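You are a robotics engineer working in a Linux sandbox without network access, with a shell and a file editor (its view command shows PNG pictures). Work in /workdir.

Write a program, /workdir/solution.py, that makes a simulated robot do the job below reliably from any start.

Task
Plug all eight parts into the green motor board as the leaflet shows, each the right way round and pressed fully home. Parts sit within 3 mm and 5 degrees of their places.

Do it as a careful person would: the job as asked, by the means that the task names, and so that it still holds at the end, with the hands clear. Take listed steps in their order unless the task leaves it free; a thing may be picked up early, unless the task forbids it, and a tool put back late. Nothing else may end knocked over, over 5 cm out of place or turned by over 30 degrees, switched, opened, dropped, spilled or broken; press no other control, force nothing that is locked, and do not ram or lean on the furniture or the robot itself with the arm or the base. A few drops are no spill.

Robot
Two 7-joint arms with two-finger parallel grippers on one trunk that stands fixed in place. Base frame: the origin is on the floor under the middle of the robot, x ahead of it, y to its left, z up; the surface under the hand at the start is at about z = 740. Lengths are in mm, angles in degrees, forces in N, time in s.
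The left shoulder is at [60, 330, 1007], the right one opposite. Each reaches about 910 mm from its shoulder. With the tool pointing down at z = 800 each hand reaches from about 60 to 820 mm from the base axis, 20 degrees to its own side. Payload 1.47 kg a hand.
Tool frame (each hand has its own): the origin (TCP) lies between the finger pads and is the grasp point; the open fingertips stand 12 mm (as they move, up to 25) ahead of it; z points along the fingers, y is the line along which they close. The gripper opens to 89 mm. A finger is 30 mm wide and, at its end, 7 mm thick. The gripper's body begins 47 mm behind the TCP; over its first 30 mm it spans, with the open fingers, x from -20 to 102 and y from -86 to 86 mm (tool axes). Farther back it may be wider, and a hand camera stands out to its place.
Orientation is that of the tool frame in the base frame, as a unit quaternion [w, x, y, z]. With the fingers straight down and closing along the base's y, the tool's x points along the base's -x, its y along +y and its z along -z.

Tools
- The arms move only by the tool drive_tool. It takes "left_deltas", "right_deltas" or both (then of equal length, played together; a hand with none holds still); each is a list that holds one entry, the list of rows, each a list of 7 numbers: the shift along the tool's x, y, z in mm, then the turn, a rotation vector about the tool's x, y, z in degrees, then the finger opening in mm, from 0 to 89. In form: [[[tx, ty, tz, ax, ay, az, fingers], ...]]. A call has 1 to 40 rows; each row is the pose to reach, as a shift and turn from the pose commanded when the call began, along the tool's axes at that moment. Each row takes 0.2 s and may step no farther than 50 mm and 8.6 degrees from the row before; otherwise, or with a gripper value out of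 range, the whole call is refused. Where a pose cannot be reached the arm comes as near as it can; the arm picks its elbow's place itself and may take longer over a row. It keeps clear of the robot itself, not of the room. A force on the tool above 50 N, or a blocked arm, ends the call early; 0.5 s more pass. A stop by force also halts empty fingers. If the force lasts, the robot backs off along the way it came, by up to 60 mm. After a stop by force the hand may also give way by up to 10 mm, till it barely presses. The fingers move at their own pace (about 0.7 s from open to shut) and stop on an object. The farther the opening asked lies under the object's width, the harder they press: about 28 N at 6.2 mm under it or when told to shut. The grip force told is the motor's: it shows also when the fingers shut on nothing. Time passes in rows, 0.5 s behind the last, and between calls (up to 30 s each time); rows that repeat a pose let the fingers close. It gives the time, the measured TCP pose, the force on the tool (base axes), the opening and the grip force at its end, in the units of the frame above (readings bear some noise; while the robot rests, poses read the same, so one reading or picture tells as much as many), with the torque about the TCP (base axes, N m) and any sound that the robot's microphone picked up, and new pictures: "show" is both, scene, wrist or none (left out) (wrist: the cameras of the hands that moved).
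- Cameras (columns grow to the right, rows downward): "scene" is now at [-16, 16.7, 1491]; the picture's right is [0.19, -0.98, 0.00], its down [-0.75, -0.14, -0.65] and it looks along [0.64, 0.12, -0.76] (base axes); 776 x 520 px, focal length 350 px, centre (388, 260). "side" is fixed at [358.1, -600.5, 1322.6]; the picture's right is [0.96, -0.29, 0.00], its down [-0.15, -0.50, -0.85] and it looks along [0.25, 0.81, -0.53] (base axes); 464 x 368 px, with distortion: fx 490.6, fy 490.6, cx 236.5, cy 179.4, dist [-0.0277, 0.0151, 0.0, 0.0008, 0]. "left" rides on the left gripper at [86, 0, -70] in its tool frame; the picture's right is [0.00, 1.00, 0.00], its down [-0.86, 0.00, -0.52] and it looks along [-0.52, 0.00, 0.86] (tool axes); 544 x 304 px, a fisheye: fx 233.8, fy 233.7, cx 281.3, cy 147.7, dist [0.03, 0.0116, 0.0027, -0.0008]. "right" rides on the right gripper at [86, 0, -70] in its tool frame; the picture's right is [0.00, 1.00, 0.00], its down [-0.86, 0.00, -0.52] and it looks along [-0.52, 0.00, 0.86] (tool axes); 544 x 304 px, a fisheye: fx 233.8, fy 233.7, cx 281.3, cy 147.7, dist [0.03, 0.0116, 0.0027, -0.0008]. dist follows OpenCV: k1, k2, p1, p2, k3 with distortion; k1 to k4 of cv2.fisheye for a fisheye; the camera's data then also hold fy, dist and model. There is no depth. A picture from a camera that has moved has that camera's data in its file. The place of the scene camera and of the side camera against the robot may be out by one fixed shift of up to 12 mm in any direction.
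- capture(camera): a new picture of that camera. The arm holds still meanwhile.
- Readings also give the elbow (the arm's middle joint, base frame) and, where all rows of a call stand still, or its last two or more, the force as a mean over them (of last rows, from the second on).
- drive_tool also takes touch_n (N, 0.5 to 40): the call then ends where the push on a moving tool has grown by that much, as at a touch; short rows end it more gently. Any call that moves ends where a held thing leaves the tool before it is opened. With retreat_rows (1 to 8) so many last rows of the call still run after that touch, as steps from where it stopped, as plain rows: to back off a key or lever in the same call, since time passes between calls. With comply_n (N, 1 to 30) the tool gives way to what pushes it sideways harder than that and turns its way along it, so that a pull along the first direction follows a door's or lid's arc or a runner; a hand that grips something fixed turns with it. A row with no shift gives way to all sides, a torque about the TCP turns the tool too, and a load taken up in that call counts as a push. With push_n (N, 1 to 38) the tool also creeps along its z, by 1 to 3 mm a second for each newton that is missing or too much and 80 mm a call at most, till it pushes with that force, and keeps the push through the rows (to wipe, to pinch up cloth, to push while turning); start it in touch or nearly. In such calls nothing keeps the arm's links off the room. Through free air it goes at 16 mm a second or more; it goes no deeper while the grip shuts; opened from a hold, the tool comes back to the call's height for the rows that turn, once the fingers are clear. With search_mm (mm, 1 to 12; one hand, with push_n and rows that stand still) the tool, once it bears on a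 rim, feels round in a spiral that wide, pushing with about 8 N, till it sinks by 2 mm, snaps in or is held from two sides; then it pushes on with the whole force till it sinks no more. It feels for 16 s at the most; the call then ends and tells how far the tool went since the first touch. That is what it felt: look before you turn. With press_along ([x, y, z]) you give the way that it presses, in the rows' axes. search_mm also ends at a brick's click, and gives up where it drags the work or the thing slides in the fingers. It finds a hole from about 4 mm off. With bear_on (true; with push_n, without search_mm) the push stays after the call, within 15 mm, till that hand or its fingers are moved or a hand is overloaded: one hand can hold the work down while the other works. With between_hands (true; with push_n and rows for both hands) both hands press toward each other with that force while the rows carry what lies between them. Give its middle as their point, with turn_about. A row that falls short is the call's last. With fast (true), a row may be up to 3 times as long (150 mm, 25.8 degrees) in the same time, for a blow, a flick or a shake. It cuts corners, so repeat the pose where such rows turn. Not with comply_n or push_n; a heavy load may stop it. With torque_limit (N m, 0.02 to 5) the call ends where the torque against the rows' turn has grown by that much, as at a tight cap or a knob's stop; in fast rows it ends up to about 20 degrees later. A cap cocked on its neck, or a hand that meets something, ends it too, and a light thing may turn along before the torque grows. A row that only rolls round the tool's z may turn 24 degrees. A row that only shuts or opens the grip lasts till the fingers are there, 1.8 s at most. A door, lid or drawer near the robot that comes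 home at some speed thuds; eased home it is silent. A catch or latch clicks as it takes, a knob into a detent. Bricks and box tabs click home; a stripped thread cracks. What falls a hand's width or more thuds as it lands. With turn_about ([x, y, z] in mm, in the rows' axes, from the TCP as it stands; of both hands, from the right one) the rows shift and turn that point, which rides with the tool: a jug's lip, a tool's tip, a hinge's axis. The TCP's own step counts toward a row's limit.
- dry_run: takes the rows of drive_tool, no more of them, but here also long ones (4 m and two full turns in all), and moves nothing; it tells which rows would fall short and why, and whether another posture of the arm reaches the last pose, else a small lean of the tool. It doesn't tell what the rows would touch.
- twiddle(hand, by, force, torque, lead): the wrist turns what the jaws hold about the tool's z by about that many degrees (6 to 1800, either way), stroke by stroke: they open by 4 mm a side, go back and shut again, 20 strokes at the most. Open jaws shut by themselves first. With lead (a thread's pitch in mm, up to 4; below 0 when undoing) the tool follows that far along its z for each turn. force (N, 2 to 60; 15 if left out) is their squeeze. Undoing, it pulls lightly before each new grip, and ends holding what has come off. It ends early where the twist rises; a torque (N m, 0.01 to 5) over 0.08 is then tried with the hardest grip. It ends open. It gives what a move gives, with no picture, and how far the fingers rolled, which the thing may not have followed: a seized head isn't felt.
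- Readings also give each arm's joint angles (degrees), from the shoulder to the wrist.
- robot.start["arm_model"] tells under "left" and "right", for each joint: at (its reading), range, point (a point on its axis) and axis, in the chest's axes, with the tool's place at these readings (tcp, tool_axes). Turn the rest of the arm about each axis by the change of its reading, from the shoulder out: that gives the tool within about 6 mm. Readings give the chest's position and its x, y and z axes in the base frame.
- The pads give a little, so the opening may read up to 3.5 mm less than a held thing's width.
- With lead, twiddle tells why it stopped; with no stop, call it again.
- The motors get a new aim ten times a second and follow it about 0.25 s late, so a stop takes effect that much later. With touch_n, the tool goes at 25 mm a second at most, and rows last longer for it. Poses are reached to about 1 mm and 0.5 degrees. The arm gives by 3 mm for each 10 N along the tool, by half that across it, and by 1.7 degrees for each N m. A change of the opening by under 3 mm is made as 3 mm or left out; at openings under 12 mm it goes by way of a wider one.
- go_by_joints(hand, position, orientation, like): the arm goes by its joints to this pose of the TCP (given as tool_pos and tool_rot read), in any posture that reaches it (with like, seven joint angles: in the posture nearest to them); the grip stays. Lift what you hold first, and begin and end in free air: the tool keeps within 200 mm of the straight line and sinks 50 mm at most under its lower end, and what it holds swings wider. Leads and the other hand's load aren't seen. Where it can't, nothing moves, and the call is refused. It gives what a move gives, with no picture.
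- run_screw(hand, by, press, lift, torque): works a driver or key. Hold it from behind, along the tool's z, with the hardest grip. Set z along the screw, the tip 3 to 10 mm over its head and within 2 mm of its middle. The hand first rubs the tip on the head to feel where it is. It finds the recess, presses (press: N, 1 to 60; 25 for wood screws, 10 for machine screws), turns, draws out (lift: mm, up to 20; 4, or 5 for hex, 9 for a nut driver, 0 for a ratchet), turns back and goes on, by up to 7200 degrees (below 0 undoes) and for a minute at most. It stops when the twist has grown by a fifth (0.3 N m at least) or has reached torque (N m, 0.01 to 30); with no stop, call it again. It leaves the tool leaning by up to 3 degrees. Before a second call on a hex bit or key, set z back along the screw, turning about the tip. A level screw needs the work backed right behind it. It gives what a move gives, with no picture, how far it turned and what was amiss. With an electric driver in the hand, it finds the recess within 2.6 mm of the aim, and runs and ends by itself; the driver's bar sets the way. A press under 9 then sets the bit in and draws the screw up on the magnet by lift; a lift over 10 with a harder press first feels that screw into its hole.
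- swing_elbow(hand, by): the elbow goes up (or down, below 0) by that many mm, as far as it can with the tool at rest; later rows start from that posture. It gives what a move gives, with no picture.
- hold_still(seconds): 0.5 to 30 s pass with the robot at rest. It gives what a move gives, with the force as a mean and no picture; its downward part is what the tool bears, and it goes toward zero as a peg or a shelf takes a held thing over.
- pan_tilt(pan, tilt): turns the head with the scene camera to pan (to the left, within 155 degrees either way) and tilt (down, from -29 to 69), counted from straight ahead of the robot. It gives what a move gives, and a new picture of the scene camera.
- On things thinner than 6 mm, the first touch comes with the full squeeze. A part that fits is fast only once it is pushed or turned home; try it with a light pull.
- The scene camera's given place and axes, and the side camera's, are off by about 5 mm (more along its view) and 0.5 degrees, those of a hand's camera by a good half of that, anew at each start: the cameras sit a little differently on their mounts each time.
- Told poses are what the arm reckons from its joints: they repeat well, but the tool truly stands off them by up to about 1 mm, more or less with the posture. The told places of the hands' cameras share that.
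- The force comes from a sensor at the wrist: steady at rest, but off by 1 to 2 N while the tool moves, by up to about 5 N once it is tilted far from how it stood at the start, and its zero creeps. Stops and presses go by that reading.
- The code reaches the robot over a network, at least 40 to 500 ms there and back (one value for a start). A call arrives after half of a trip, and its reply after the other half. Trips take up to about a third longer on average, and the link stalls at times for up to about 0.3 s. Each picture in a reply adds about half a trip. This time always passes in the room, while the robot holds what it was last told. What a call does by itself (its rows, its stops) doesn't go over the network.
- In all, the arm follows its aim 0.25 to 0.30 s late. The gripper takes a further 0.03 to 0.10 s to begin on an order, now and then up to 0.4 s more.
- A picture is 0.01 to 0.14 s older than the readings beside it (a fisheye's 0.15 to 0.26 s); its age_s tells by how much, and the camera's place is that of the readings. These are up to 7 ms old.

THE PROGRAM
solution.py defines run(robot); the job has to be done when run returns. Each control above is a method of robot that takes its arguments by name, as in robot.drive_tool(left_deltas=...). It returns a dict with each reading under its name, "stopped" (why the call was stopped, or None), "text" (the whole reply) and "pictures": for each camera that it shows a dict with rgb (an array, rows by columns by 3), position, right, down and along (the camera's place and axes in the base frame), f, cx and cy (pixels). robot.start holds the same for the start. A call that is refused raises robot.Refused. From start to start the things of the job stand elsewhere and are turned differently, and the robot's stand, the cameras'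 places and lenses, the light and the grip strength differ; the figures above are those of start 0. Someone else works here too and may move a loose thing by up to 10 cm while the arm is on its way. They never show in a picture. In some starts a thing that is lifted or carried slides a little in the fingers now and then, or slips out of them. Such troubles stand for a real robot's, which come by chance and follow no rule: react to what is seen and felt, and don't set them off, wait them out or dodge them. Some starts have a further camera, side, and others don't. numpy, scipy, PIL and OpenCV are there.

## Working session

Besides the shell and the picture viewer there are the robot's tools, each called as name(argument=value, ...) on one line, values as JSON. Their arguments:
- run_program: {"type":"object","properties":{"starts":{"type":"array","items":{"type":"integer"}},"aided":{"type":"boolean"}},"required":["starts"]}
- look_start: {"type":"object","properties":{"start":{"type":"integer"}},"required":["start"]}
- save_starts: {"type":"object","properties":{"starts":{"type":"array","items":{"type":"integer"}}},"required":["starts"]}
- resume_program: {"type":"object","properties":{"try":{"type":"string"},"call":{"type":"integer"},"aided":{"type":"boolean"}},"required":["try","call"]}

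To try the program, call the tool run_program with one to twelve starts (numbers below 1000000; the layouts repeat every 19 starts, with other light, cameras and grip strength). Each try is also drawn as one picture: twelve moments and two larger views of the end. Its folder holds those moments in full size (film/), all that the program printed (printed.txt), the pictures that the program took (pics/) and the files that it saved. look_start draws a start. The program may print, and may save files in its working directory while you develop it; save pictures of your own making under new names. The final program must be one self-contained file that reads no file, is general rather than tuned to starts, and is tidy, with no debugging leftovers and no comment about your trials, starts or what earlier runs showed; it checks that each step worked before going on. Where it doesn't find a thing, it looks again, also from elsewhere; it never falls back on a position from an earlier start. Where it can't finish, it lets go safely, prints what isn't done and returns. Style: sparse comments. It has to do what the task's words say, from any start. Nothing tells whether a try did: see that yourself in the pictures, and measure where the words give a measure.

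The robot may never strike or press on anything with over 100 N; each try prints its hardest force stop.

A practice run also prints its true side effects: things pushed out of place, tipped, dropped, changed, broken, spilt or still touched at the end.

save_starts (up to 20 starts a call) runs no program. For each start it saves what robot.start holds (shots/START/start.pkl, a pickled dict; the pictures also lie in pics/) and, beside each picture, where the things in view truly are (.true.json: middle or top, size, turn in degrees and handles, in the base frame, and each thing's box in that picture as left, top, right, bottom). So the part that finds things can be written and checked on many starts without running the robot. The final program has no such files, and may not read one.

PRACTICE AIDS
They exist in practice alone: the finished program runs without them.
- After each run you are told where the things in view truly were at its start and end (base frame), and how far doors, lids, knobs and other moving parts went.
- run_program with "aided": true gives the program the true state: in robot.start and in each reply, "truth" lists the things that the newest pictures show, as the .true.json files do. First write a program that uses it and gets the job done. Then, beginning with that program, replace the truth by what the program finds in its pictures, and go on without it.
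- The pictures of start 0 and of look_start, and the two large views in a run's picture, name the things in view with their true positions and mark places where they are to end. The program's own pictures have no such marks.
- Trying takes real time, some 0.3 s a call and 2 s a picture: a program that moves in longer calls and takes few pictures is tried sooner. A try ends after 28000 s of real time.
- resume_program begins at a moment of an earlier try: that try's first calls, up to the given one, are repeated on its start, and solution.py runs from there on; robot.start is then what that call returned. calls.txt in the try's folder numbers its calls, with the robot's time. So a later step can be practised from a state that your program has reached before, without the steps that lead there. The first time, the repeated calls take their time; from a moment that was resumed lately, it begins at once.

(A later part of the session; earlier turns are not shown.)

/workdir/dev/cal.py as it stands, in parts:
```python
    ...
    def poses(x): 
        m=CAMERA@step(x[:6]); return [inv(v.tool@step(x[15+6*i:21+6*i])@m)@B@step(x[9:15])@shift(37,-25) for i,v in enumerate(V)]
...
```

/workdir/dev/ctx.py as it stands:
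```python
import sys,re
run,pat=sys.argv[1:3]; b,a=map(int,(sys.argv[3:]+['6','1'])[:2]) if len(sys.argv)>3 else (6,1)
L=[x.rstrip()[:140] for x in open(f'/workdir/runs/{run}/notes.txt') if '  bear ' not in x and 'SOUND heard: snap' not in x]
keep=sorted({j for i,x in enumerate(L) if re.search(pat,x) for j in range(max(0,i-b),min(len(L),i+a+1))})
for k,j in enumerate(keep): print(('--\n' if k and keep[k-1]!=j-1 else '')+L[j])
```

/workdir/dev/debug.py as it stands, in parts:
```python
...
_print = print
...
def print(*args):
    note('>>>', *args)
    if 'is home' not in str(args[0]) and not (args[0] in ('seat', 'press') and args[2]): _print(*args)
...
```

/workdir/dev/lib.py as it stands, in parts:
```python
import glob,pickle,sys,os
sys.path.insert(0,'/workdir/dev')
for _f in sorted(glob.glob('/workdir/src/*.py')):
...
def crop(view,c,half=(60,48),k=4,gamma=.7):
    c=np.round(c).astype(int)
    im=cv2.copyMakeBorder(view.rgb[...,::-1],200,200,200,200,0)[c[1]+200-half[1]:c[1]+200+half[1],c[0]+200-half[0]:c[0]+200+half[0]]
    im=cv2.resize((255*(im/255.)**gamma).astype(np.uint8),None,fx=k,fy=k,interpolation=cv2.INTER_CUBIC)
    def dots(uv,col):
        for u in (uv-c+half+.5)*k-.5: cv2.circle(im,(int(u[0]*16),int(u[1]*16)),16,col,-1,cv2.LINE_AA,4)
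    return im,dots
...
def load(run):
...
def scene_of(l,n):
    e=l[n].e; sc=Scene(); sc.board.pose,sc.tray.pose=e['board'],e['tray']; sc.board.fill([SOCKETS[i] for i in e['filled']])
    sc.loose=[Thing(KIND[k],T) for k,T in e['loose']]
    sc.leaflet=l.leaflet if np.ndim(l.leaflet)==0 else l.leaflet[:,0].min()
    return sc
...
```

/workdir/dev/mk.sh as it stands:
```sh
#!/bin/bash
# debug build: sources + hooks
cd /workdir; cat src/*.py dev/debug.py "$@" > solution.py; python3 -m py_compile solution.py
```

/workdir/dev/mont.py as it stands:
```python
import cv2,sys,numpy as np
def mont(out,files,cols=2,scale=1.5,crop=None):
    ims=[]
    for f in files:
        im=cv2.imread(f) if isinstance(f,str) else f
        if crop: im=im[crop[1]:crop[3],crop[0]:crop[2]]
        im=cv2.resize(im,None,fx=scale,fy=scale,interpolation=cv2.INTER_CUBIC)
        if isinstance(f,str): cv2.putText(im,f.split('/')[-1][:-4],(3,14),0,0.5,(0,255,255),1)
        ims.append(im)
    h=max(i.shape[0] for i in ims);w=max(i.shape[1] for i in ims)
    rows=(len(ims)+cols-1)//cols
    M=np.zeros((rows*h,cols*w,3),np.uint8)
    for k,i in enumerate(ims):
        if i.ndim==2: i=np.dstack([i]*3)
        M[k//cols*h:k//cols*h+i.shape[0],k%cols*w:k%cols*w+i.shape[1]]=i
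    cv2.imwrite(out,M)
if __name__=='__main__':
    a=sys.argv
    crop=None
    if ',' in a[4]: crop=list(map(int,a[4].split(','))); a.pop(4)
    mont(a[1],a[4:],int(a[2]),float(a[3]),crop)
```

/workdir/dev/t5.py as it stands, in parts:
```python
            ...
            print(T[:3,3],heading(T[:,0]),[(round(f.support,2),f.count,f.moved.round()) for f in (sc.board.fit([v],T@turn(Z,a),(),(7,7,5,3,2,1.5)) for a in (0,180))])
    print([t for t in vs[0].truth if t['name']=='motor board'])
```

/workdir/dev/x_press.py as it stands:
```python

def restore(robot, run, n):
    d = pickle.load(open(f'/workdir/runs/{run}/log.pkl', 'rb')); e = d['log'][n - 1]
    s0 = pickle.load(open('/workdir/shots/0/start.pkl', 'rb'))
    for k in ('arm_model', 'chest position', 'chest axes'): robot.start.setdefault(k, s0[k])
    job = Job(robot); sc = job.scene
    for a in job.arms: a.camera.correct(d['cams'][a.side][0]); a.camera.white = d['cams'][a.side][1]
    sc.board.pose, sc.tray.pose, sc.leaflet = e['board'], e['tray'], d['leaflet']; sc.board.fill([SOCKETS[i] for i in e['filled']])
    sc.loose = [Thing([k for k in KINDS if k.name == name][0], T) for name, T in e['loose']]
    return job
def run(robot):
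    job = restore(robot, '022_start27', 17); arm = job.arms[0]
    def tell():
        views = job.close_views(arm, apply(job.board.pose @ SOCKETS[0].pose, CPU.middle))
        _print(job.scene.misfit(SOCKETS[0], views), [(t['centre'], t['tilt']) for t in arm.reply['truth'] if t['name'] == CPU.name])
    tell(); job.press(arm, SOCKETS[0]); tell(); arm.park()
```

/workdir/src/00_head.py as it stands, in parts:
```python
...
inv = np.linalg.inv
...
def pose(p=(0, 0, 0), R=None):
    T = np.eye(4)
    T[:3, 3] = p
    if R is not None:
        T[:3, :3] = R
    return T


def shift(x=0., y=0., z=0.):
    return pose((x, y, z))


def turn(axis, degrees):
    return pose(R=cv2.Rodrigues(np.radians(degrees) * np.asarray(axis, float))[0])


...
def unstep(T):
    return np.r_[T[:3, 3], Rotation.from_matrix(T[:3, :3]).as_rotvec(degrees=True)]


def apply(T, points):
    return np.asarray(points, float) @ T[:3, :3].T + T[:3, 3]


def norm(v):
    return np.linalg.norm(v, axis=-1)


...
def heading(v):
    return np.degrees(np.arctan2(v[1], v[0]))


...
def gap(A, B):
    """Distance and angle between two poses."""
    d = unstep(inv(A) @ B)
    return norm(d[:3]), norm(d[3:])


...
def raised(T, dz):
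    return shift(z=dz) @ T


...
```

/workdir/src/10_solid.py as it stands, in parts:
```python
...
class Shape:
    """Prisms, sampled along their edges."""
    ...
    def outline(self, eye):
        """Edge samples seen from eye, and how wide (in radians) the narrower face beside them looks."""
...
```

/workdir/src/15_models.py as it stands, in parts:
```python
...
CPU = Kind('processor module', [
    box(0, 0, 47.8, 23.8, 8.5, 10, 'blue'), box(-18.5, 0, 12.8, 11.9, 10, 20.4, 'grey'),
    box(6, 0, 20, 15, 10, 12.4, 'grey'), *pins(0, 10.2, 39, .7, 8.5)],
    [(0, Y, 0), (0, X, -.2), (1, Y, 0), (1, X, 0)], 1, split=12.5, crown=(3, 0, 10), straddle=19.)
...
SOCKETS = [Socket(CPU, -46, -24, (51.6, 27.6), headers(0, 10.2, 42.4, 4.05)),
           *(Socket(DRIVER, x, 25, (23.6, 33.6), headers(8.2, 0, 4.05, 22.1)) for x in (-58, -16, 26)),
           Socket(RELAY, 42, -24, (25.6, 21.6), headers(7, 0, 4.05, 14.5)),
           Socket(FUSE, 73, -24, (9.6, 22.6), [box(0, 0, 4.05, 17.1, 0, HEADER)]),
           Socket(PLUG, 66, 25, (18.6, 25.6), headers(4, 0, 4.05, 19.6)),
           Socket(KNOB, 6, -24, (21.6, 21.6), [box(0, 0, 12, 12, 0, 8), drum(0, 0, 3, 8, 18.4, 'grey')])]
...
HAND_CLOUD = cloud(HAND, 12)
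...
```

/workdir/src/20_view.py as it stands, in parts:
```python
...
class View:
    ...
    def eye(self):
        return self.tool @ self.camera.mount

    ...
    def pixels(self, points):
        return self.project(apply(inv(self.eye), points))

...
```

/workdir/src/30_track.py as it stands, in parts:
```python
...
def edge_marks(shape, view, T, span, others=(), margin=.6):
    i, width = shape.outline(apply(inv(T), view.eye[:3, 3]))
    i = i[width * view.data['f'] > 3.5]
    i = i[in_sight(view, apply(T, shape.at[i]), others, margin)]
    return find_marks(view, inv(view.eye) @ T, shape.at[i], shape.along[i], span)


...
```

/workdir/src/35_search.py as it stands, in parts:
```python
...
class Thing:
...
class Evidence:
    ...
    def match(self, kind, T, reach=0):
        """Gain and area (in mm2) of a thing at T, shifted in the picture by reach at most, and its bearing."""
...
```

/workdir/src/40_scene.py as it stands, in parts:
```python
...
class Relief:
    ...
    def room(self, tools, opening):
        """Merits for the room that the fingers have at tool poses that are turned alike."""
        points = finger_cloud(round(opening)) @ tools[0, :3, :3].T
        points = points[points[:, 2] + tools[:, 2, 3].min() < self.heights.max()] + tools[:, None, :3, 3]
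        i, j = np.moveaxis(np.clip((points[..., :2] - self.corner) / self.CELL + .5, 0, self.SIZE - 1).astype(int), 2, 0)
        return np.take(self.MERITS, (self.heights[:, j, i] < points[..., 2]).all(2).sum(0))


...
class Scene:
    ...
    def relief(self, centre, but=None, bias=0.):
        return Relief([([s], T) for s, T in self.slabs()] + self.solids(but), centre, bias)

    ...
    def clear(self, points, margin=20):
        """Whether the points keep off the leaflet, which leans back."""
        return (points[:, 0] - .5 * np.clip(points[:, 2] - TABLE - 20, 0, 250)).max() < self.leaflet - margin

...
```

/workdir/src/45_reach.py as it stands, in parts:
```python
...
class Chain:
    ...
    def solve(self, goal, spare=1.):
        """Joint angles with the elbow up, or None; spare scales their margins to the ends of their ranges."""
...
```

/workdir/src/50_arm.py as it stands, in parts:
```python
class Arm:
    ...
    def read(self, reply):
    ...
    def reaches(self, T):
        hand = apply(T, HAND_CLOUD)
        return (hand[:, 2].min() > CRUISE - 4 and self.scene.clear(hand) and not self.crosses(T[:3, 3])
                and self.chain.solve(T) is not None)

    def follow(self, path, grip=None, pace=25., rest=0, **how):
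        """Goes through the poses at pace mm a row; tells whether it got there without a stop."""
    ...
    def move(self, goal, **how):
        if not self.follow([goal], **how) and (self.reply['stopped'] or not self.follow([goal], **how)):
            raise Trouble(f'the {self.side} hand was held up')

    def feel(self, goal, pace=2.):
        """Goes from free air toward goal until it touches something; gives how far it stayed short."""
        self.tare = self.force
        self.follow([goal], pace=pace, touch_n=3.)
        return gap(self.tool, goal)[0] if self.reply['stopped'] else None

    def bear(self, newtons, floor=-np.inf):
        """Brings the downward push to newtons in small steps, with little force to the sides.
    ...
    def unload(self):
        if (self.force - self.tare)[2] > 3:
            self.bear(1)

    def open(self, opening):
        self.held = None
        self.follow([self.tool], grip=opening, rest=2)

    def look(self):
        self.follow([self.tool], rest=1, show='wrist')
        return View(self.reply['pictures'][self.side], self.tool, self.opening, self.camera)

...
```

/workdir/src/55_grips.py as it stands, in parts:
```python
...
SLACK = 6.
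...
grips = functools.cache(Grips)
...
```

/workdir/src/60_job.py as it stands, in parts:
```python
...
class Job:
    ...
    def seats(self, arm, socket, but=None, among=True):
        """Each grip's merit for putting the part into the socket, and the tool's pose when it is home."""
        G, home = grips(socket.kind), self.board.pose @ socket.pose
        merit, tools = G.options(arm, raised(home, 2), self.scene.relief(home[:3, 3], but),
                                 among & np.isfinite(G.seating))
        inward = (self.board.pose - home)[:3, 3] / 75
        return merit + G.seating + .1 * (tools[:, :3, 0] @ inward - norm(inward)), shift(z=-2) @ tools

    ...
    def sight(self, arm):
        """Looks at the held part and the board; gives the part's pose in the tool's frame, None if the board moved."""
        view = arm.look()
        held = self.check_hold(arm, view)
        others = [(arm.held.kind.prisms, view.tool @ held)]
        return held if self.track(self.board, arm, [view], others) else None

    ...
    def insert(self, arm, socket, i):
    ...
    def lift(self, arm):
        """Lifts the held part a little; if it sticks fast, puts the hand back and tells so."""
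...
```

```bash
cd /workdir; python3 dev/ctx.py 022_start32 'cannot be reached' 9 0 | grep -v true-in | cut -c1-130| head -50; echo ====;  python3 dev/ctx.py 022_start34 'cannot be reached' 9 0; echo ====; python3 dev/ctx.py 022_start36 'seat proc' 4 3 | cut -c1-110
```

```text
295  73 hold [ 0.4 -0.1] 0.75 91 free [ 0.7 -0.2 -0.   1.8  3.   0.1] 0.92 18.80
296  73 lift [-0.1 -0.1 -0.2]
302  74 hold [-0.2  0. ] 0.80 97 free [ 0.3  0.1 -0.  -1.2  3.4  0.1] 0.93 18.80
308  77 pass [ 1.4 -0.  -0.1 -0.1 -2.8  0.8] 0.86 216
312  77 grasp 18.40 18.80 None [-0.1 -0.1  0.4 -0.2 -0.2  0.2]
318  78 hold [-0.3 -0. ] 0.71 70 free [-1.  -0.2 -0.  -1.3  4.9  0. ] 0.80 18.80
318  78 >>> Trying again: the socket cannot be reached with this grip.
--
340  83 hold [-0.6 -0.1] 0.74 75 free [-0.1 -0.   0.  -1.6  4.5 -0.1] 0.72 19.10
341  83 lift [0.1 0.  0. ]
347  84 hold [-1.4 -0. ] 0.82 83 free [ 0.9  0.   0.   0.   3.2 -0. ] 0.83 19.10
353  87 pass [ 0.8 -0.3 -1.2 -0.1  3.  -0.1] 0.77 221
357  87 grasp 18.40 18.80 None [-0.1  0.4 -0.5  0.3  0.1 -0.4]
362  87 jump left [370. 470. 940.] [-154.   34.  135.  144.  -26.   65.   -2.]
364  88 hold [ 0.4 -0. ] 0.87 86 free [ 0.4  0.1 -0.   1.   0.8  0. ] 0.89 18.80
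364  88 >>> Trying again: the socket cannot be reached with this grip.
--
385  93 hold [ 0.2 -0. ] 0.81 99 free [ 0.5 -0.3  0.   2.4  2.9  0. ] 0.91 19.10
386  93 lift [ 0.3 -0.1  0.2]
392  94 hold [ 0.5 -0.1] 0.75 92 free [ 0.2 -0.3  0.   2.   4.  -0.1] 0.97 19.10
398  97 pass [-0.2  0.2 -0.   0.1 -1.8 -0.9] 0.70 198
401  97 grasp 18.40 18.80 None [-0.2 -0.2 -0.1 -0.1 -0.1  0.1]
407  98 hold [-0.2 -0. ] 0.70 69 free [-0.1 -0.1 -0.  -1.   1.9  0. ] 0.79 18.80
407  98 >>> Trying again: the socket cannot be reached with this grip.
--
428 103 hold [0.5 0. ] 0.76 77 free [ 0.5 -0.   0.  -1.5  0.6 -0.1] 0.76 19.10
429 103 lift [ 0.1  0.  -0.1]
435 104 hold [-0.  -0.1] 0.65 66 free [-0.3 -0.1  0.  -0.3  3.6 -0. ] 0.83 19.10
441 107 pass [-1.  -0.2  0.   0.   3.6 -1.4] 0.79 227
445 107 grasp 18.40 18.80 None [-0.1  0.1 -0.4 -0.1  0.2 -0.1]
451 108 hold [ 0.2 -0.1] 0.82 81 free [ 0.2 -0.  -0.   0.5  0.3 -0.1] 0.84 18.80
451 108 >>> Trying again: the socket cannot be reached with this grip.
====
332  83 hold [-0.1 -0.1] 0.77 86 free [-0.3  0.   0.  -1.  -2.2 -0. ] 0.77 21.90
333  83 lift [ 0.2 -0.3 -0.6]
340  84     true-in-hand [ 1.4  0.2 -1.7] tilt 43 43
340  84 hold [0.4 0.3] 0.89 100 free [-0.4  0.6  0.  -2.5 -0.2 -0. ] 0.95 21.90
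346  87 pass [ 1.2 -0.6 -1.2 -1.9 -3.5 -6.3] 0.75 218
349  87 grasp 14.80 15.60 None [-0.1 -0.1  0.1  0.1 -0.2 -0.3]
354  87 jump left [370. 470. 940.] [-142.   42.  126.  142.  -35.   70.    6.]
356  88     true-in-hand [ 0.2 -0.2 -0. ] tilt 42 38
356  88 hold [0.9 0.3] 0.51 54 free [ 0.9  0.5  0.  -1.7  8.1 -0. ] 0.63 15.10
356  88 >>> Trying again: the socket cannot be reached with this grip.
====
 38  13 hold [-0.  0.] 0.75 193 free [-0.   0.  -0.   0.3 -1.6 -0.3] 0.78 24.10
 40  14     true-in-hand [-0.1  0.5 -1. ] tilt 1 0
 40  14 hold [0.2 0.1] 0.68 174 free [-0.   0.  -0.   0.2 -1.5 -0.3] 0.75 24.10
 43  14 touch [ 0.4 -0.   0.5]
 54  14 >>> seat processor module False 25
 57  15     true-in-hand [ 0.6  0.4 -1.5] tilt 0 0
 57  15 hold [0.3 0.1] 0.70 181 free [-0.2  0.1 -0.   0.1 -0.6 -0.1] 0.69 24.10
 57  15 foot [-1.7  0.   0.8]
 58  15 lift [-0.1 -0.1  0. ]
 60  16     true-in-hand [ 0.5  0.2 -1. ] tilt 0 0
 60  16 hold [0.3 0.1] 0.71 182 free [-0.2  0.1 -0.   0.1 -0.4 -0.1] 0.72 24.10
 63  16 touch [0.9 0.  1.2]
 77  16 >>> seat processor module False 26
 85  17     true-in-hand [-0.3  0.4 -1.8] tilt 0 1
 85  17 hold [0.4 0. ] 0.71 182 free [-0.3 -0.  -0.   0.  -0.5 -0.1] 0.73 24.10
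 85  17 foot [0.3 0.2 1.3]
 86  17 lift [ 0.   0.  -0.7]
 88  18     true-in-hand [-0.3 -0.  -1.3] tilt 0 0
 88  18 hold [ 0.3 -0. ] 0.75 192 free [-0.3 -0.  -0.   0.2 -0.5 -0.1] 0.75 24.10
 90  18 touch [-0.   0.2 -0. ]
101  18 >>> seat processor module False 25
106  19     true-in-hand [-0.1  0.7 -1.5] tilt 1 0
106  19 hold [1.  0.1] 0.70 179 free [-0.6  0.1 -0.  -0.   0.9 -0.1] 0.74 24.10
106  19 foot [-0.4 -0.   1.3]
107  19 lift [0.  0.  0.1]
109  20     true-in-hand [-0.3 -0.1 -1.9] tilt 1 0
109  20 hold [0.9 0.1] 0.75 193 free [-0.6  0.  -0.   0.   0.3 -0.2] 0.79 24.10
112  20 touch [-0.1 -0.3  1.3]
120  20 >>> seat processor module False 27
127  21     true-in-hand [ 0.4 -0.1 -1.7] tilt 2 0
127  21 hold [1.8 0.1] 0.66 169 free [-1.1  0.  -0.  -0.6  0.9  0. ] 0.74 24.10
127  21 foot [-1.6 -0.1  1.4]
128  21 lift [-0.3  0.1 -0.1]
130  22     true-in-hand [-0.2  0.  -0.1] tilt 2 0
130  22 hold [-0.1 -0. ] 0.64 165 free [ 0.3  0.  -0.  -0.2  1.8  0. ] 0.70 24.10
132  22 touch [-0.2  0.   1.6]
136  22 >>> seat processor module False 26
139  23     true-in-hand [ 0.  -0.4 -0. ] tilt 2 0
139  23 hold [0.1 0. ] 0.64 164 free [ 0.3  0.  -0.  -0.2  1.8  0. ] 0.69 24.10
139  23 foot [-0.9 -0.3  1.3]
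--
173  32 hold [-0.  -0.1] 0.65 167 free [ 0.1 -0.2  0.   1.4  1.1 -0. ] 0.75 24.10
175  33     true-in-hand [-1.7 -0.1  0.9] tilt 1 0
175  33 hold [-0.  -0.1] 0.66 170 free [ 0.1 -0.2  0.   1.2  1.4  0. ] 0.80 24.10
177  33 touch [-0.   0.2  2.3]
185  33 >>> seat processor module False 25
189  34     true-in-hand [-1.3 -0.5  0.3] tilt 1 0
189  34 hold [ 0.  -0.1] 0.70 181 free [-0.  -0.2  0.   0.8  0.9  0. ] 0.79 24.10
189  34 foot [ 0.5  0.2 -1.5]
```

```bash
cd /workdir; export OMP_NUM_THREADS=1 OPENBLAS_NUM_THREADS=1; cat > /tmp/a.py <<'E'
import sys; sys.path.insert(0,'/workdir/dev')
from lib import *
l=load('022_start36'); ims=[]
for n in (14,15,16,17,19,21,23,33,34):
    v=l[n]; e=v.e; T=v.tool@e['held'][1]; B=e['board']
    tb=[t for t in v.truth if t['name']=='motor board']; tc=[t for t in v.truth if t['name']==CPU.name][0]
    rel=unstep(inv(B@SOCKETS[0].pose)@T)
    print(n,'rel',rel.round(1),'true',tc['centre'],tc['yaw'],tc['tilt'],'board',tb and (tb[0]['centre'],tb[0]['yaw']),'est',B[:3,3].round(1),round(heading(B[:,0]),1),'cpu est',apply(T,(0,0,10.2)).round(1),round(heading(T[:,0]),1), 'toolx',round(heading(v.tool[:,0])))
    if n in (15,17,21,34):
        im,dots=crop(v,v.pixels(apply(T,(0,0,5))),(100,60),3)
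        dots(v.pixels(apply(T,edge_marks(CPU.shape,v,T,1.5)[0])),(0,0,255))
        sh=Shape(SOCKETS[0].fittings); dots(v.pixels(apply(B,sh.at[sh.outline(apply(inv(B),v.eye[:3,3]))[0]][::2])),(0,255,255)); ims.append(im)
cv2.imwrite('v/a.png',np.vstack([np.hstack(ims[:2]),np.hstack(ims[2:])]))
E
python3 /tmp/a.py; awk '$1>=43 && $1<=57' runs/022_start36/moves.txt | cut -c1-150
```

```text
14 rel [ 0.5 -0.6 15.8 -0.4 -0.1  0.2] true [492.0, 201.0, 787.0] -15.0 1 board ([543.0, 213.0, 759.0], -15.0) est [542.4 213.4 757.3] -15.1 cpu est [492.3 201.5 786. ] -14.9 toolx -15
15 rel [-1.7  0.1  6.5 -0.  -0.2 -0.3] true [491.0, 202.0, 778.0] -15.0 0 board ([542.0, 213.0, 759.0], -15.0) est [542.8 213.2 757.5] -15.1 cpu est [490.5 202.5 776.6] -15.4 toolx -15
16 rel [-1.6 -0.1 15.9 -0.1 -0.2 -0.3] true [491.0, 202.0, 787.0] -15.0 0 board ([542.0, 213.0, 759.0], -15.0) est [542.8 213.2 757.5] -15.1 cpu est [490.5 202.3 786. ] -15.4 toolx -15
17 rel [ 0.3  0.2  6.9  0.1 -0.1  0.3] true [491.0, 202.0, 778.0] -15.0 0 board ([542.0, 213.0, 759.0], -15.0) est [541.9 213.4 757. ] -15.3 cpu est [491.4 202.4 776.3] -15.0 toolx -15
19 rel [-0.4  0.1  6.3 -0.4 -0.1 -0.4] true [491.0, 202.0, 778.0] -16.0 1 board ([542.0, 213.0, 759.0], -15.0) est [542.3 213.5 757.5] -15.2 cpu est [491.2 202.6 776.5] -15.6 toolx -16
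21 rel [-1.6 -0.   5.6  0.1 -0.1 -0. ] true [490.0, 203.0, 777.0] -16.0 2 board ([541.0, 214.0, 759.0], -15.0) est [541.9 213.6 757.2] -15.5 cpu est [489.5 203.  775.3] -15.5 toolx -16
23 rel [-0.9 -0.2  7.1  0.  -0.1 -0.2] true [490.0, 203.0, 777.0] -16.0 2 board ([541.0, 213.0, 759.0], -15.0) est [541.5 213.7 757.3] -15.3 cpu est [489.9 202.6 777. ] -15.5 toolx -16
33 rel [ 0.   0.2 16.3  0.1  0.3  0.1] true [489.0, 203.0, 785.0] -15.0 1 board ([541.0, 213.0, 759.0], -15.0) est [541.2 213.2 756.9] -15.4 cpu est [490.6 202.4 785.9] -15.3 toolx -15
34 rel [ 0.5  0.1  4.5  0.1 -0.2 -0.2] true [490.0, 203.0, 774.0] -15.0 1 board ([541.0, 213.0, 759.0], -15.0) est [541.3 213.2 757.2] -15.3 cpu est [491.1 202.2 774.3] -15.5 toolx -16
 43 l {'pace': 0.8, 'touch_n': 3.0} want [-0.1  0.1  6.4 -0.4  0.1  0.2] off [ 0.3 -0.  -3.5 -0.   0.2  0.2] F [0.3 0.1 0.4] q [-28  18  45 132 -22  3
 44 l {'pace': 1.5} want [-1.  0.  4.  0. -0. -0.] off [ 1.1 -0.1 -3.3  0.   0.2 -0. ] F [-0.1  0.2  6.6] q [-28  18  45 132 -22  37  17] open 24.1 | 
 45 l {'pace': 1.5} want [-1.2  0.   4.   0.  -0.  -0. ] off [ 0.7  0.3 -3.2 -0.1  0.4 -0. ] F [-3.3  2.  15.8] q [-28  18  44 132 -22  36  17] open 2
 46 l {'pace': 1.5} want [-2.7 -0.4  4.  -0.   0.  -0. ] off [ 2.2  0.4 -3.7  0.1  0.5  0.1] F [-0.7  0.2 19.7] q [-28  18  44 133 -22  35  17] open 2
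 47 l {'pace': 1.5} want [-1.5  0.1  4.   0.  -0.  -0. ] off [ 1.5 -0.2 -3.6  0.   0.3 -0. ] F [-1.6  1.8 27.7] q [-28  18  44 133 -22  35  17] open 2
 48 l {'pace': 1.5} want [-0.2 -0.4 -2.   0.   0.   0. ] off [ 0.2  0.4  2.   0.   0.  -0.1] F [ 1.2 -0.4 23. ] q [-28  18  44 133 -22  35  17] open 2
 49 l {'pace': 1.5} want [-0.6  0.1  3.6  0.  -0.   0. ] off [-0.2 -0.1 -2.5  0.1 -0.   0. ] F [-1.8  0.5 28.3] q [-28  18  44 133 -23  35  18] open 2
 50 l {'pace': 1.5} want [ 0.1  0.1 -2.8 -0.   0.   0. ] off [-0.1 -0.1  2.8 -0.   0.   0. ] F [ 1.4 -0.7 22.1] q [-28  18  44 133 -22  35  18] open 2
 51 l {'pace': 1.5} want [-0.6  0.2  4.  -0.   0.   0. ] off [ 0.6 -0.2 -3.8 -0.   0.   0. ] F [-2.2  0.4 29.9] q [-28  18  44 133 -23  35  18] open 2
 52 l {'pace': 1.5} want [ 0.5  0.2 -4.7 -0.   0.   0. ] off [-0.5 -0.2  4.7  0.  -0.  -0.1] F [ 1.7  0.5 20.6] q [-28  18  44 133 -22  35  18] open 2
 53 l {'pace': 1.5} want [-0.6 -0.3  4.  -0.   0.  -0. ] off [ 0.6  0.3 -4.  -0.   0.  -0. ] F [-1.   0.1 27.7] q [-28  18  44 133 -22  35  18] open 2
 54 l {'pace': 1.5} want [ 0.2  0.2 -2.  -0.   0.  -0. ] off [-0.2 -0.2  2.1 -0.   0.   0.1] F [ 0.2 -0.5 24.9] q [-28  18  44 133 -22  35  18] open 2
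 55 l {'pace': 1.5} want [ 2.5  0.3 -7.9 -0.   0.   0. ] off [-2.3 -0.3  7.9 -0.1 -0.6 -0.1] F [ 4.8 -0.9  7.7] q [-28  18  44 133 -22  35  18] open 2
 56 l {'pace': 1.5} want [ 4.3 -0.1 -8.   0.   0.  -0. ] off [-5.  -0.1  4.3 -0.1 -0.8  0.1] F [0.5 0.1 0.4] q [-28  18  44 132 -21  37  16] open 24.1
 57 l {'rest': 1, 'show': 'wrist'} want [-0. -0.  0.  0. -0. -0.] off [ 0.1 -0.  -0.   0.  -0.  -0. ] F [-0.2  0.3  0.8] q [-28  18  44 132 -21  37  1
```

View /workdir/v/a.png

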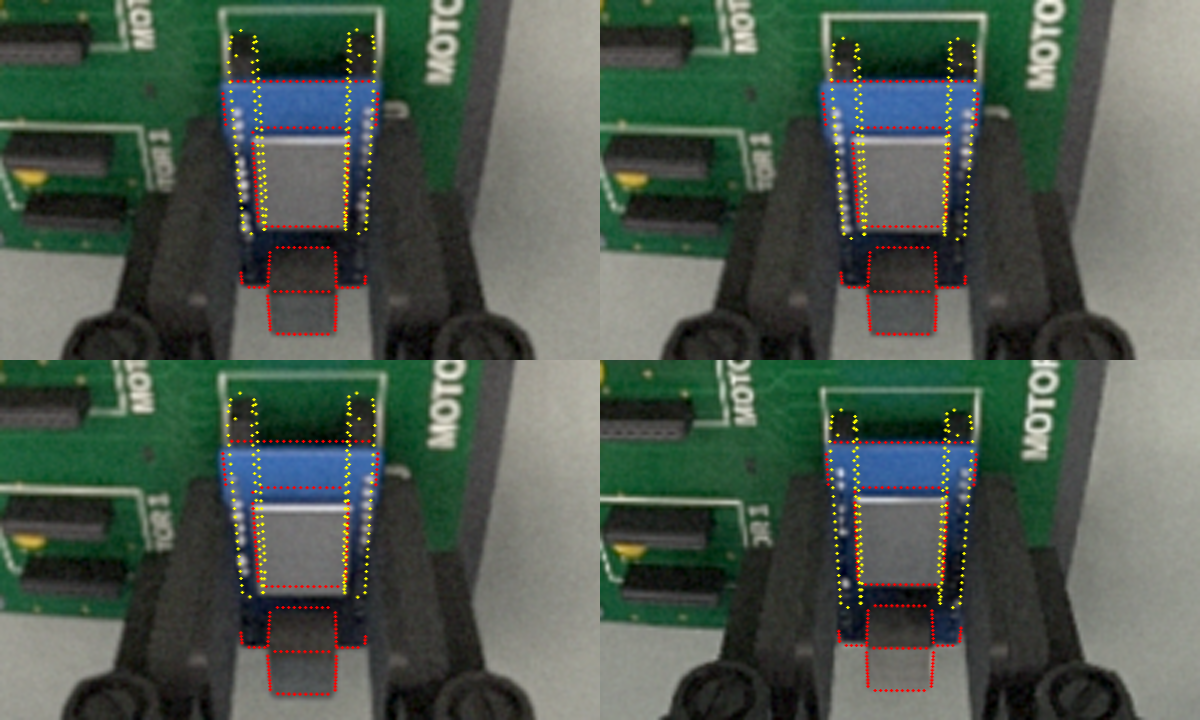

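```bash
cd /workdir; python3 - <<'E'
s=open('/workdir/dev/x_press.py').read()
base=s[:s.index('def run(robot)')]
open('/workdir/dev/x_base.py','w').write(base)
open('/workdir/dev/x_wig.py','w').write(base+'''
def run(robot):
    job = restore(robot, '022_start36', 14); arm = job.arms[0]; socket = SOCKETS[0]; kind = CPU
    e = pickle.load(open('/workdir/runs/022_start36/log.pkl', 'rb'))['log'][13]
    arm.held, arm.width, arm.grip = Thing(CPU, e['held'][1]), arm.opening, 0.
    home = socket.pose
    def goal(high, a): return job.board.pose @ shift(*a, kind.travel + high) @ home @ inv(held)
    def foot(): return (inv(job.board.pose @ shift(z=kind.travel) @ home) @ arm.tool @ held)[:3, 3]
    for a in [(0, 0), (1.8, 0), (-1.8, 0), (0, 1.8), (0, -1.8), (-1.5, 1.5)]:
        for method in 'AB':
            held = job.sight(arm); b0 = job.board.pose
            arm.move(goal(4, a), pace=4); arm.move(goal(4, a)); arm.feel(goal(-3, a), pace=.8); f0 = foot()
            if method == 'A':
                arm.follow([arm.tool], rest=2, push_n=9., search_mm=3., press_along=(arm.tool[:3, :3].T @ -Z).tolist())
                txt = ' '.join(arm.reply['text'].split('clock')[0].split())[:150]
            else:
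                T = arm.tool
                arm.follow([pose(turn(Z, k * 45)[:3, 0] * min(k, 24 - k, 5) * .45 - 2.2 * Z) @ T for k in range(25)]); txt = ''
            f1, F = foot(), arm.force - arm.tare
            arm.look(); tz = [t['centre'][2] for t in arm.reply['truth'] if t['name'] == CPU.name]
            arm.unload(); ok = job.lift(arm); job.sight(arm)
            _print(a, method, f0, f1, F, tz, ok, unstep(inv(b0) @ job.board.pose)[[0, 1, 5]], txt)
            if not ok: return
''')
E
dev/mk.sh dev/x_wig.py; sed -n 38,44p runs/022_start36/calls.txt
```

```text
38 98.1 s drive_tool
39 99.5 s drive_tool
40 100.5 s drive_tool
41 101.7 s drive_tool
42 102.5 s drive_tool
43 104.8 s drive_tool
44 106.1 s drive_tool
```

resume_program(try="022_start36", call=40, aided=true)

```text
start 36: the program ran to its end; ended at 326 s after 102 calls; force stops 1, the hardest at 50 N; side effects: mc processor is still touched; picture: runs/024_start36/film.png
truly, at the start (base frame, mm): motor board middle [543.0, 213.0, 759.0], turned -15.0 degrees; processor module middle [547.0, -37.0, 762.0], turned -90.0 degrees; motor driver middle [653.0, -25.0, 763.0], turned -90.0 degrees; motor driver middle [653.0, -80.0, 763.0], turned -90.0 degrees; motor driver middle [653.0, -135.0, 763.0], turned -90.0 degrees; relay middle [600.0, -25.0, 767.0], turned -90.0 degrees; fuse middle [600.0, -80.0, 762.0], turned -90.0 degrees; terminal plug middle [600.0, -135.0, 762.0], turned -90.0 degrees; speed knob middle [542.0, -107.0, 760.0], turned 17.0 degrees; module board middle [595.0, -80.0, 749.0], turned -90.0 degrees
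truly, at the end (base frame, mm): motor board middle [536.0, 208.0, 759.0], turned -14.0 degrees; processor module middle [485.0, 197.0, 787.0], turned -15.0 degrees; motor driver middle [653.0, -25.0, 763.0], turned -90.0 degrees; motor driver middle [653.0, -80.0, 763.0], turned -90.0 degrees; motor driver middle [653.0, -135.0, 763.0], turned -90.0 degrees; relay middle [600.0, -25.0, 767.0], turned -90.0 degrees; fuse middle [600.0, -80.0, 762.0], turned -90.0 degrees; terminal plug middle [600.0, -135.0, 762.0], turned -90.0 degrees; speed knob middle [542.0, -107.0, 760.0], turned 17.0 degrees; module board middle [595.0, -80.0, 749.0], turned -90.0 degrees; controller leaflet middle [872.0, 172.0, 873.0], turned -88.0 degrees
(0, 0) A [ 0.4 -0.   0.6] [-2.4 -0.5  0.2] [0.3 0.  0.9] [777.0] True [-0.3 -0.3  0. ] 
(0, 0) B [ 0.4 -0.2  0.2] [ 0.6 -0.1 -0.2] [-1.8  0.6  5.5] [777.0] True [-0.2  0.1 -0. ] 
(1.8, 0) A [ 2.  -0.4 -0. ] [-2.5 -1.2 -0.4] [-2.8 -1.4  2.7] [777.0] True [-0.7 -1.1  0.2] 
(1.8, 0) B [ 2.3 -1.1  0.1] [ 1.8 -1.  -2.2] [-0.3 -0.9 -0.4] [775.0] True [-0.1  1.4 -0.5] 
(-1.8, 0) A [-1.3 -0.1  0.3] [-1.5  0.2 -1.2] [-5.6 -4.1 10.9] [776.0] True [-0.5  0.1  0.1] 
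(-1.8, 0) B [-1.7 -0.   0.7] [-1.8 -0.3 -0.6] [-1.  -0.4  3.8] [776.0] True [0.1 0.1 0.1] 
(0, 1.8) A [-0.   2.3 -2.8] [-0.9  7.6 -9.9] [ 0.9 -1.5  6.1] [768.0] True [-1.4 -0.   0.2] 
(0, 1.8) B [-0.7  1.2 -3.4] [-0.3  2.4 -3.7] [-2.8  2.   6.2] [773.0] True [ 0.1 -2.9 -0.1] 
(0, -1.8) A [ 0.3 -1.8 -0.1] [ 1.  -3.3 -3.7] [-0.1  0.1 -0.1] [774.0] True [ 0.1 -0.2 -0. ] 
(0, -1.8) B [ 0.6 -1.4 -0.5] [ 0.5 -1.9 -2.5] [-0.1 -0.4 -0.2] [775.0] True [-0.4  1.  -0.2] 
(-1.5, 1.5) A [-0.9 -0.4  0.9] [-2.4 -4.5 -0.2] [-2.  -3.1  2.1] [776.0] True [-1.3 -3.7  1.1] 
(-1.5, 1.5) B [-1.6  1.5  0.1] [-1.  -0.5 -0.1] [-0.7 -2.8  4.1] [777.0] True [ 0.  -0.5  0.1]
```

```bash
cd /workdir; python3 - <<'E'
base=open('/workdir/dev/x_base.py').read()
open('/workdir/dev/x_wig.py','w').write(base+'''
def run(robot):
    job = restore(robot, '022_start36', 14); arm = job.arms[0]; socket = SOCKETS[0]; kind = CPU
    e = pickle.load(open('/workdir/runs/022_start36/log.pkl', 'rb'))['log'][13]
    arm.held, arm.width, arm.grip = Thing(CPU, e['held'][1]), arm.opening, 0.
    home = socket.pose
    def goal(high, a): return job.board.pose @ shift(*a, kind.travel + high) @ home @ inv(held)
    def foot(): return (inv(job.board.pose @ shift(z=kind.travel) @ home) @ arm.tool @ held)[:3, 3]
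    for a in [(x, y) for x in (0, 1, -1, 2, -2) for y in (0, .7, -.7)]:
        held = job.sight(arm); b0 = job.board.pose
        arm.move(shift(*-np.array([3, 3, 0])) @ goal(7, a), pace=4)
        arm.move(goal(4, a), pace=4)
        for _ in range(2):
            if norm(foot()[:2] - a) > .4: arm.move(goal(4, a))
        arm.feel(goal(-3, a), pace=.8); f0 = foot()
        arm.bear(19); f1 = foot(); F = arm.force - arm.tare
        arm.look(); tz = [(t['centre'][2], t['tilt']) for t in arm.reply['truth'] if t['name'] == CPU.name]
        arm.unload(); f2 = foot(); ok = job.lift(arm); arm.move(raised(arm.tool, max(1, 7 - foot()[2])), pace=4)
        _print(a, f0, f1, F, f2[2].round(1), tz, ok)
        if not ok: return
''')
E
dev/mk.sh dev/x_wig.py
```

```text
(no output)
```

resume_program(try="022_start36", call=40, aided=true)

```text
start 36: the program ran to its end; ended at 410 s after 233 calls; force stops 0; side effects: mc processor is still touched; picture: runs/025_start36/film.png
truly, at the start (base frame, mm): motor board middle [543.0, 213.0, 759.0], turned -15.0 degrees; processor module middle [547.0, -37.0, 762.0], turned -90.0 degrees; motor driver middle [653.0, -25.0, 763.0], turned -90.0 degrees; motor driver middle [653.0, -80.0, 763.0], turned -90.0 degrees; motor driver middle [653.0, -135.0, 763.0], turned -90.0 degrees; relay middle [600.0, -25.0, 767.0], turned -90.0 degrees; fuse middle [600.0, -80.0, 762.0], turned -90.0 degrees; terminal plug middle [600.0, -135.0, 762.0], turned -90.0 degrees; speed knob middle [542.0, -107.0, 760.0], turned 17.0 degrees; module board middle [595.0, -80.0, 749.0], turned -90.0 degrees
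truly, at the end (base frame, mm): motor board middle [540.0, 214.0, 759.0], turned -16.0 degrees; processor module middle [487.0, 204.0, 786.0], turned -15.0 degrees; motor driver middle [653.0, -25.0, 763.0], turned -90.0 degrees; motor driver middle [653.0, -80.0, 763.0], turned -90.0 degrees; motor driver middle [653.0, -135.0, 763.0], turned -90.0 degrees; relay middle [600.0, -25.0, 767.0], turned -90.0 degrees; terminal plug middle [600.0, -135.0, 762.0], turned -90.0 degrees; speed knob middle [542.0, -107.0, 760.0], turned 17.0 degrees; module board middle [595.0, -80.0, 749.0], turned -90.0 degrees; controller leaflet middle [872.0, 172.0, 873.0], turned -88.0 degrees
(0, 0) [ 0.3 -0.1  0.7] [ 0.2  0.1 -1.1] [-1.7 -0.1 19.9] 0.1 [(775.0, 1)] True
(0, 0.7) [0.2 0.1 0.8] [ 0.3  0.3 -0.8] [-2.5  1.2 20.1] 0.0 [(776.0, 1)] True
(0, -0.7) [-0.  -0.3  1.5] [ 0.2 -0.4 -1.2] [-2.3  1.5 18.7] 0.7 [(776.0, 1)] True
(1, 0) [ 1.6 -0.4  0.1] [ 1.7 -0.9 -0.7] [-0.7  0.5 20.2] 0.0 [(776.0, 2)] True
(1, 0.7) [ 1.  1. -1.] [ 1.6  0.5 -1.5] [-0.6 -0.7 18.2] 0.2 [(776.0, 2)] True
(1, -0.7) [ 0.9 -1.  -0.5] [ 0.3 -0.2 -1.3] [-2.  -0.1 19.4] -0.3 [(775.0, 2)] True
(-1, 0) [-1.7 -0.   1.2] [-0.8  0.  -2.7] [-1.  -0.5 19.2] 1.5 [(774.0, 2)] True
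(-1, 0.7) [-1.3  0.1  1.3] [-0.5  0.2 -2.6] [ 0.   0.4 18.9] -2.5 [(774.0, 2)] True
(-1, -0.7) [-0.6  0.1  0.1] [-0.2 -0.  -2. ] [-1.2 -0.3 18.6] -0.2 [(775.0, 2)] True
(2, 0) [ 1.9 -0.3 -0.5] [ 2.6 -0.3 -1.4] [-1.7  0.7 20.1] -0.6 [(775.0, 4)] True
(2, 0.7) [ 2.7 -0.1 -0.5] [ 2.1 -0.  -2.1] [-1.2  1.4 18.7] 1.4 [(774.0, 7)] True
(2, -0.7) [ 1.7 -0.4  0.4] [ 1.9 -0.3 -0.4] [-1.5  0.5 20.1] 4.6 [(774.0, 8)] True
(-2, 0) [-2.  -0.3  1. ] [-0.9 -0.1 -1.9] [ 0.7 -0.7 18.2] -1.9 [(774.0, 7)] True
(-2, 0.7) [-2.6  0.3  1.3] [-1.3  0.1 -2.6] [-0.3  0.7 19. ] -2.6 [(774.0, 7)] True
(-2, -0.7) [-1.9 -0.1  1. ] [-1.4 -0.2 -1.3] [-1.4  1.8 20.2] -0.5 [(775.0, 7)] True
```

```bash
cd /workdir; cat > /tmp/a.py <<'E'
import re,glob,numpy as np
K=[];U=[];n=0
for f in glob.glob('/workdir/runs/022*/notes.txt'):
    prev=None
    for line in open(f):
        m=re.match(r'\s*(\d+)\s+\d+\s+bear (\S+) \[(.*?)\] \[(.*?)\]',line)
        if not m: continue
        n+=1
        c,d,p,F=int(m[1]),float(m[2]),np.array(m[3].split(),float),np.array(m[4].split(),float)
        if prev and prev[0]==c-1 and abs(p[2]-prev[2][2])<.8:
            (K if d>0 else U).append((d,(F[2]-prev[3][2])/d,np.sign(d)==np.sign(prev[1])))
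        prev=c,d,p,F
print(n)
for A in (np.array(K),np.array(U)):
    for same in (0,1):
        for lo,hi in ((0,2.5),(2.5,3.9),(3.9,9)):
            a=A[(A[:,2]==same)&(abs(A[:,0])>lo)&(abs(A[:,0])<=hi)]
            if len(a)>3: print(np.sign(A[0,0]),same,lo,len(a),np.percentile(a[:,1],(5,25,50,75,95)).round(2))
E
python3 /tmp/a.py; python3 dev/ctx.py 022_start32 'plans' 0 0 | sed -n 10,16p
```

```text
1032
1.0 0 0 32 [0.46 1.24 1.58 1.84 2.89]
1.0 0 2.5 32 [1.14 1.38 1.58 1.72 2.13]
1.0 0 3.9 42 [1.16 1.66 1.89 2.12 2.5 ]
1.0 1 0 4 [-0.13  0.43  0.91  1.43  2.08]
1.0 1 2.5 4 [0.69 0.93 1.14 1.45 1.94]
1.0 1 3.9 285 [0.7  0.98 1.18 1.38 1.64]
-1.0 0 0 37 [0.44 0.92 1.34 1.73 3.15]
-1.0 0 2.5 28 [0.98 1.32 1.67 1.85 2.24]
-1.0 0 3.9 122 [0.94 1.25 1.4  1.71 2.31]
-1.0 1 0 9 [0.78 1.   1.39 1.8  2.08]
-1.0 1 2.5 5 [0.54 0.87 0.89 0.98 1.14]
-1.0 1 3.9 121 [0.86 1.05 1.21 1.35 1.61]
124  32 plans ((2.02 left insert) (1.06 left set_down) (1.50 right insert) (1.06 right set_down))
--
130  35 plans ((2.02 left insert) (1.06 left set_down))
--
163  42 plans ((1.46 left insert) (0.94 left set_down) (1.49 right insert) (1.06 right set_down))
--
171  45 plans ((1.49 right insert) (1.06 right set_down))
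```

```bash
cd /workdir; export OMP_NUM_THREADS=1 OPENBLAS_NUM_THREADS=1; cat >> dev/lib.py <<'E'
class FakeRobot:
    Refused=KeyError
    start=pickle.load(open('/workdir/shots/0/start.pkl','rb'))
def job_of(l,n):
    job=Job(FakeRobot()); job.scene=scene_of(l,n); job.board=job.scene.board
    for a in job.arms: a.scene=job.scene; a.camera=l.cams[a.side]
    return job
E
cat > /tmp/a.py <<'E'
import sys; sys.path.insert(0,'/workdir/dev')
from lib import *
for run,n,si in (('022_start32',78,5),('022_start32',88,5),('022_start34',88,6)):
    l=load(run); job=job_of(l,n); s=SOCKETS[si]; G=grips(s.kind); e=l[n].e; arm=job.arms[e['side']=='right']
    i=min(range(len(G.poses)),key=lambda i:sum(gap(G.poses[i],inv(e['held'][1]))))
    m,t=job.seats(arm,s); m1,_=job.seats(arm,s,among=np.arange(len(m))==i)
    print(run,e['side'],i,G.poses[i][:3,3],G.poses[i][:3,2],m[i],m1[i],[(k,T[:3,3]) for k,T in e['loose']])
    home=job.board.pose@s.pose; rel=job.scene.relief(home[:3,3])
    for sp in s.kind.spins:
        tool=raised(home,2)@sp@G.poses[i]
        print('  room',rel.room(tool[None],G.width[i]+SLACK),arm.reaches(tool),arm.reaches(tool@shift(z=-40)),arm.chain.solve(tool,.5),apply(tool,HAND_CLOUD)[:,2].min(),job.scene.clear(apply(tool,HAND_CLOUD)),tool[:3,3])
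E
python3 /tmp/a.py; grep -n 'plans' runs/022_start32/notes.txt | sed -n 11,24p | cut -c1-200
```

```text
022_start32 right 8754 [ 5.61  0.   41.91] [ 0.17  0.   -0.98] -0.6026017994238526 -inf [('terminal plug', array([ 590.35, -132.54,  751.78])), ('speed knob', array([ 538.65, -114.08,  752.55]))]
  room [0.] False True [  37.72   70.42   -0.31   34.85   -8.62   69.36 -120.55] 831.7952243874578 True [668.83  99.58 804.09]
  room [-0.4] False False None 831.7763278626194 True [658.23 103.26 804.09]
022_start32 right 9235 [-5.78  0.   40.93] [-0.17  0.   -0.98] -0.6020599178907515 -inf [('terminal plug', array([ 590.35, -132.54,  751.78])), ('speed knob', array([ 538.65, -114.08,  752.55]))]
  room [-0.4] False False None 830.7915353593218 True [658.07 103.31 803.1 ]
  room [0.] False True [  37.71   70.54   -0.31   34.79   -8.62   69.3  -120.55] 830.8104014809634 True [669.    99.52 803.1 ]
022_start34 right 530 [ 0.    2.58 41.85] [ 0.    0.17 -0.98] -0.531111656218814 -inf [('speed knob', array([ 541.18, -124.56,  750.71]))]
  room [0.] False False None 843.5276586232624 True [512.55 269.27 801.92]
  room [0.] False False None 843.7939219734417 True [517.61 270.31 801.89]
127:206  52 plans ((1.80 left insert) (0.93 left set_down) (1.35 right insert) (0.93 right set_down))
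129:213  55 plans ((1.79 left insert) (0.93 left set_down))
168:261  63 plans ((-inf left insert) (-0.20 left set_down) (-inf right insert) (-0.20 right set_down))
170:267  66 plans ((-inf left insert) (-0.20 left set_down))
177:288  71 plans ((-inf left insert) (-0.20 left set_down) (0.34 left pass_over) (-inf right insert) (-0.20 right set_down) (0.36 right pass_over))
193:333  81 plans ((-inf left insert) (-0.20 left set_down) (0.34 left pass_over) (-inf right insert) (-0.20 right set_down) (0.36 right pass_over))
209:378  91 plans ((-inf left insert) (-0.20 left set_down) (0.37 left pass_over) (-inf right insert) (-0.20 right set_down) (0.32 right pass_over))
224:421 101 plans ((-inf left insert) (-0.20 left set_down) (0.33 left pass_over) (-inf right insert) (-0.20 right set_down) (0.37 right pass_over))
239:466 111 plans ((-inf left insert) (-0.20 left set_down) (0.12 left pass_over) (-inf right insert) (-0.20 right set_down) (0.33 right pass_over))
242:474 114 plans ((-inf right insert) (-0.20 right set_down) (0.33 right pass_over))
268:522 126 plans ((1.82 left insert) (0.94 left set_down) (0.76 right insert) (0.94 right set_down))
270:528 129 plans ((1.83 left insert) (0.94 left set_down))
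298:565 136 plans ((1.79 left insert) (0.90 left set_down) (1.78 right insert) (0.90 right set_down))
300:571 139 plans ((1.79 left insert) (0.90 left set_down))
```

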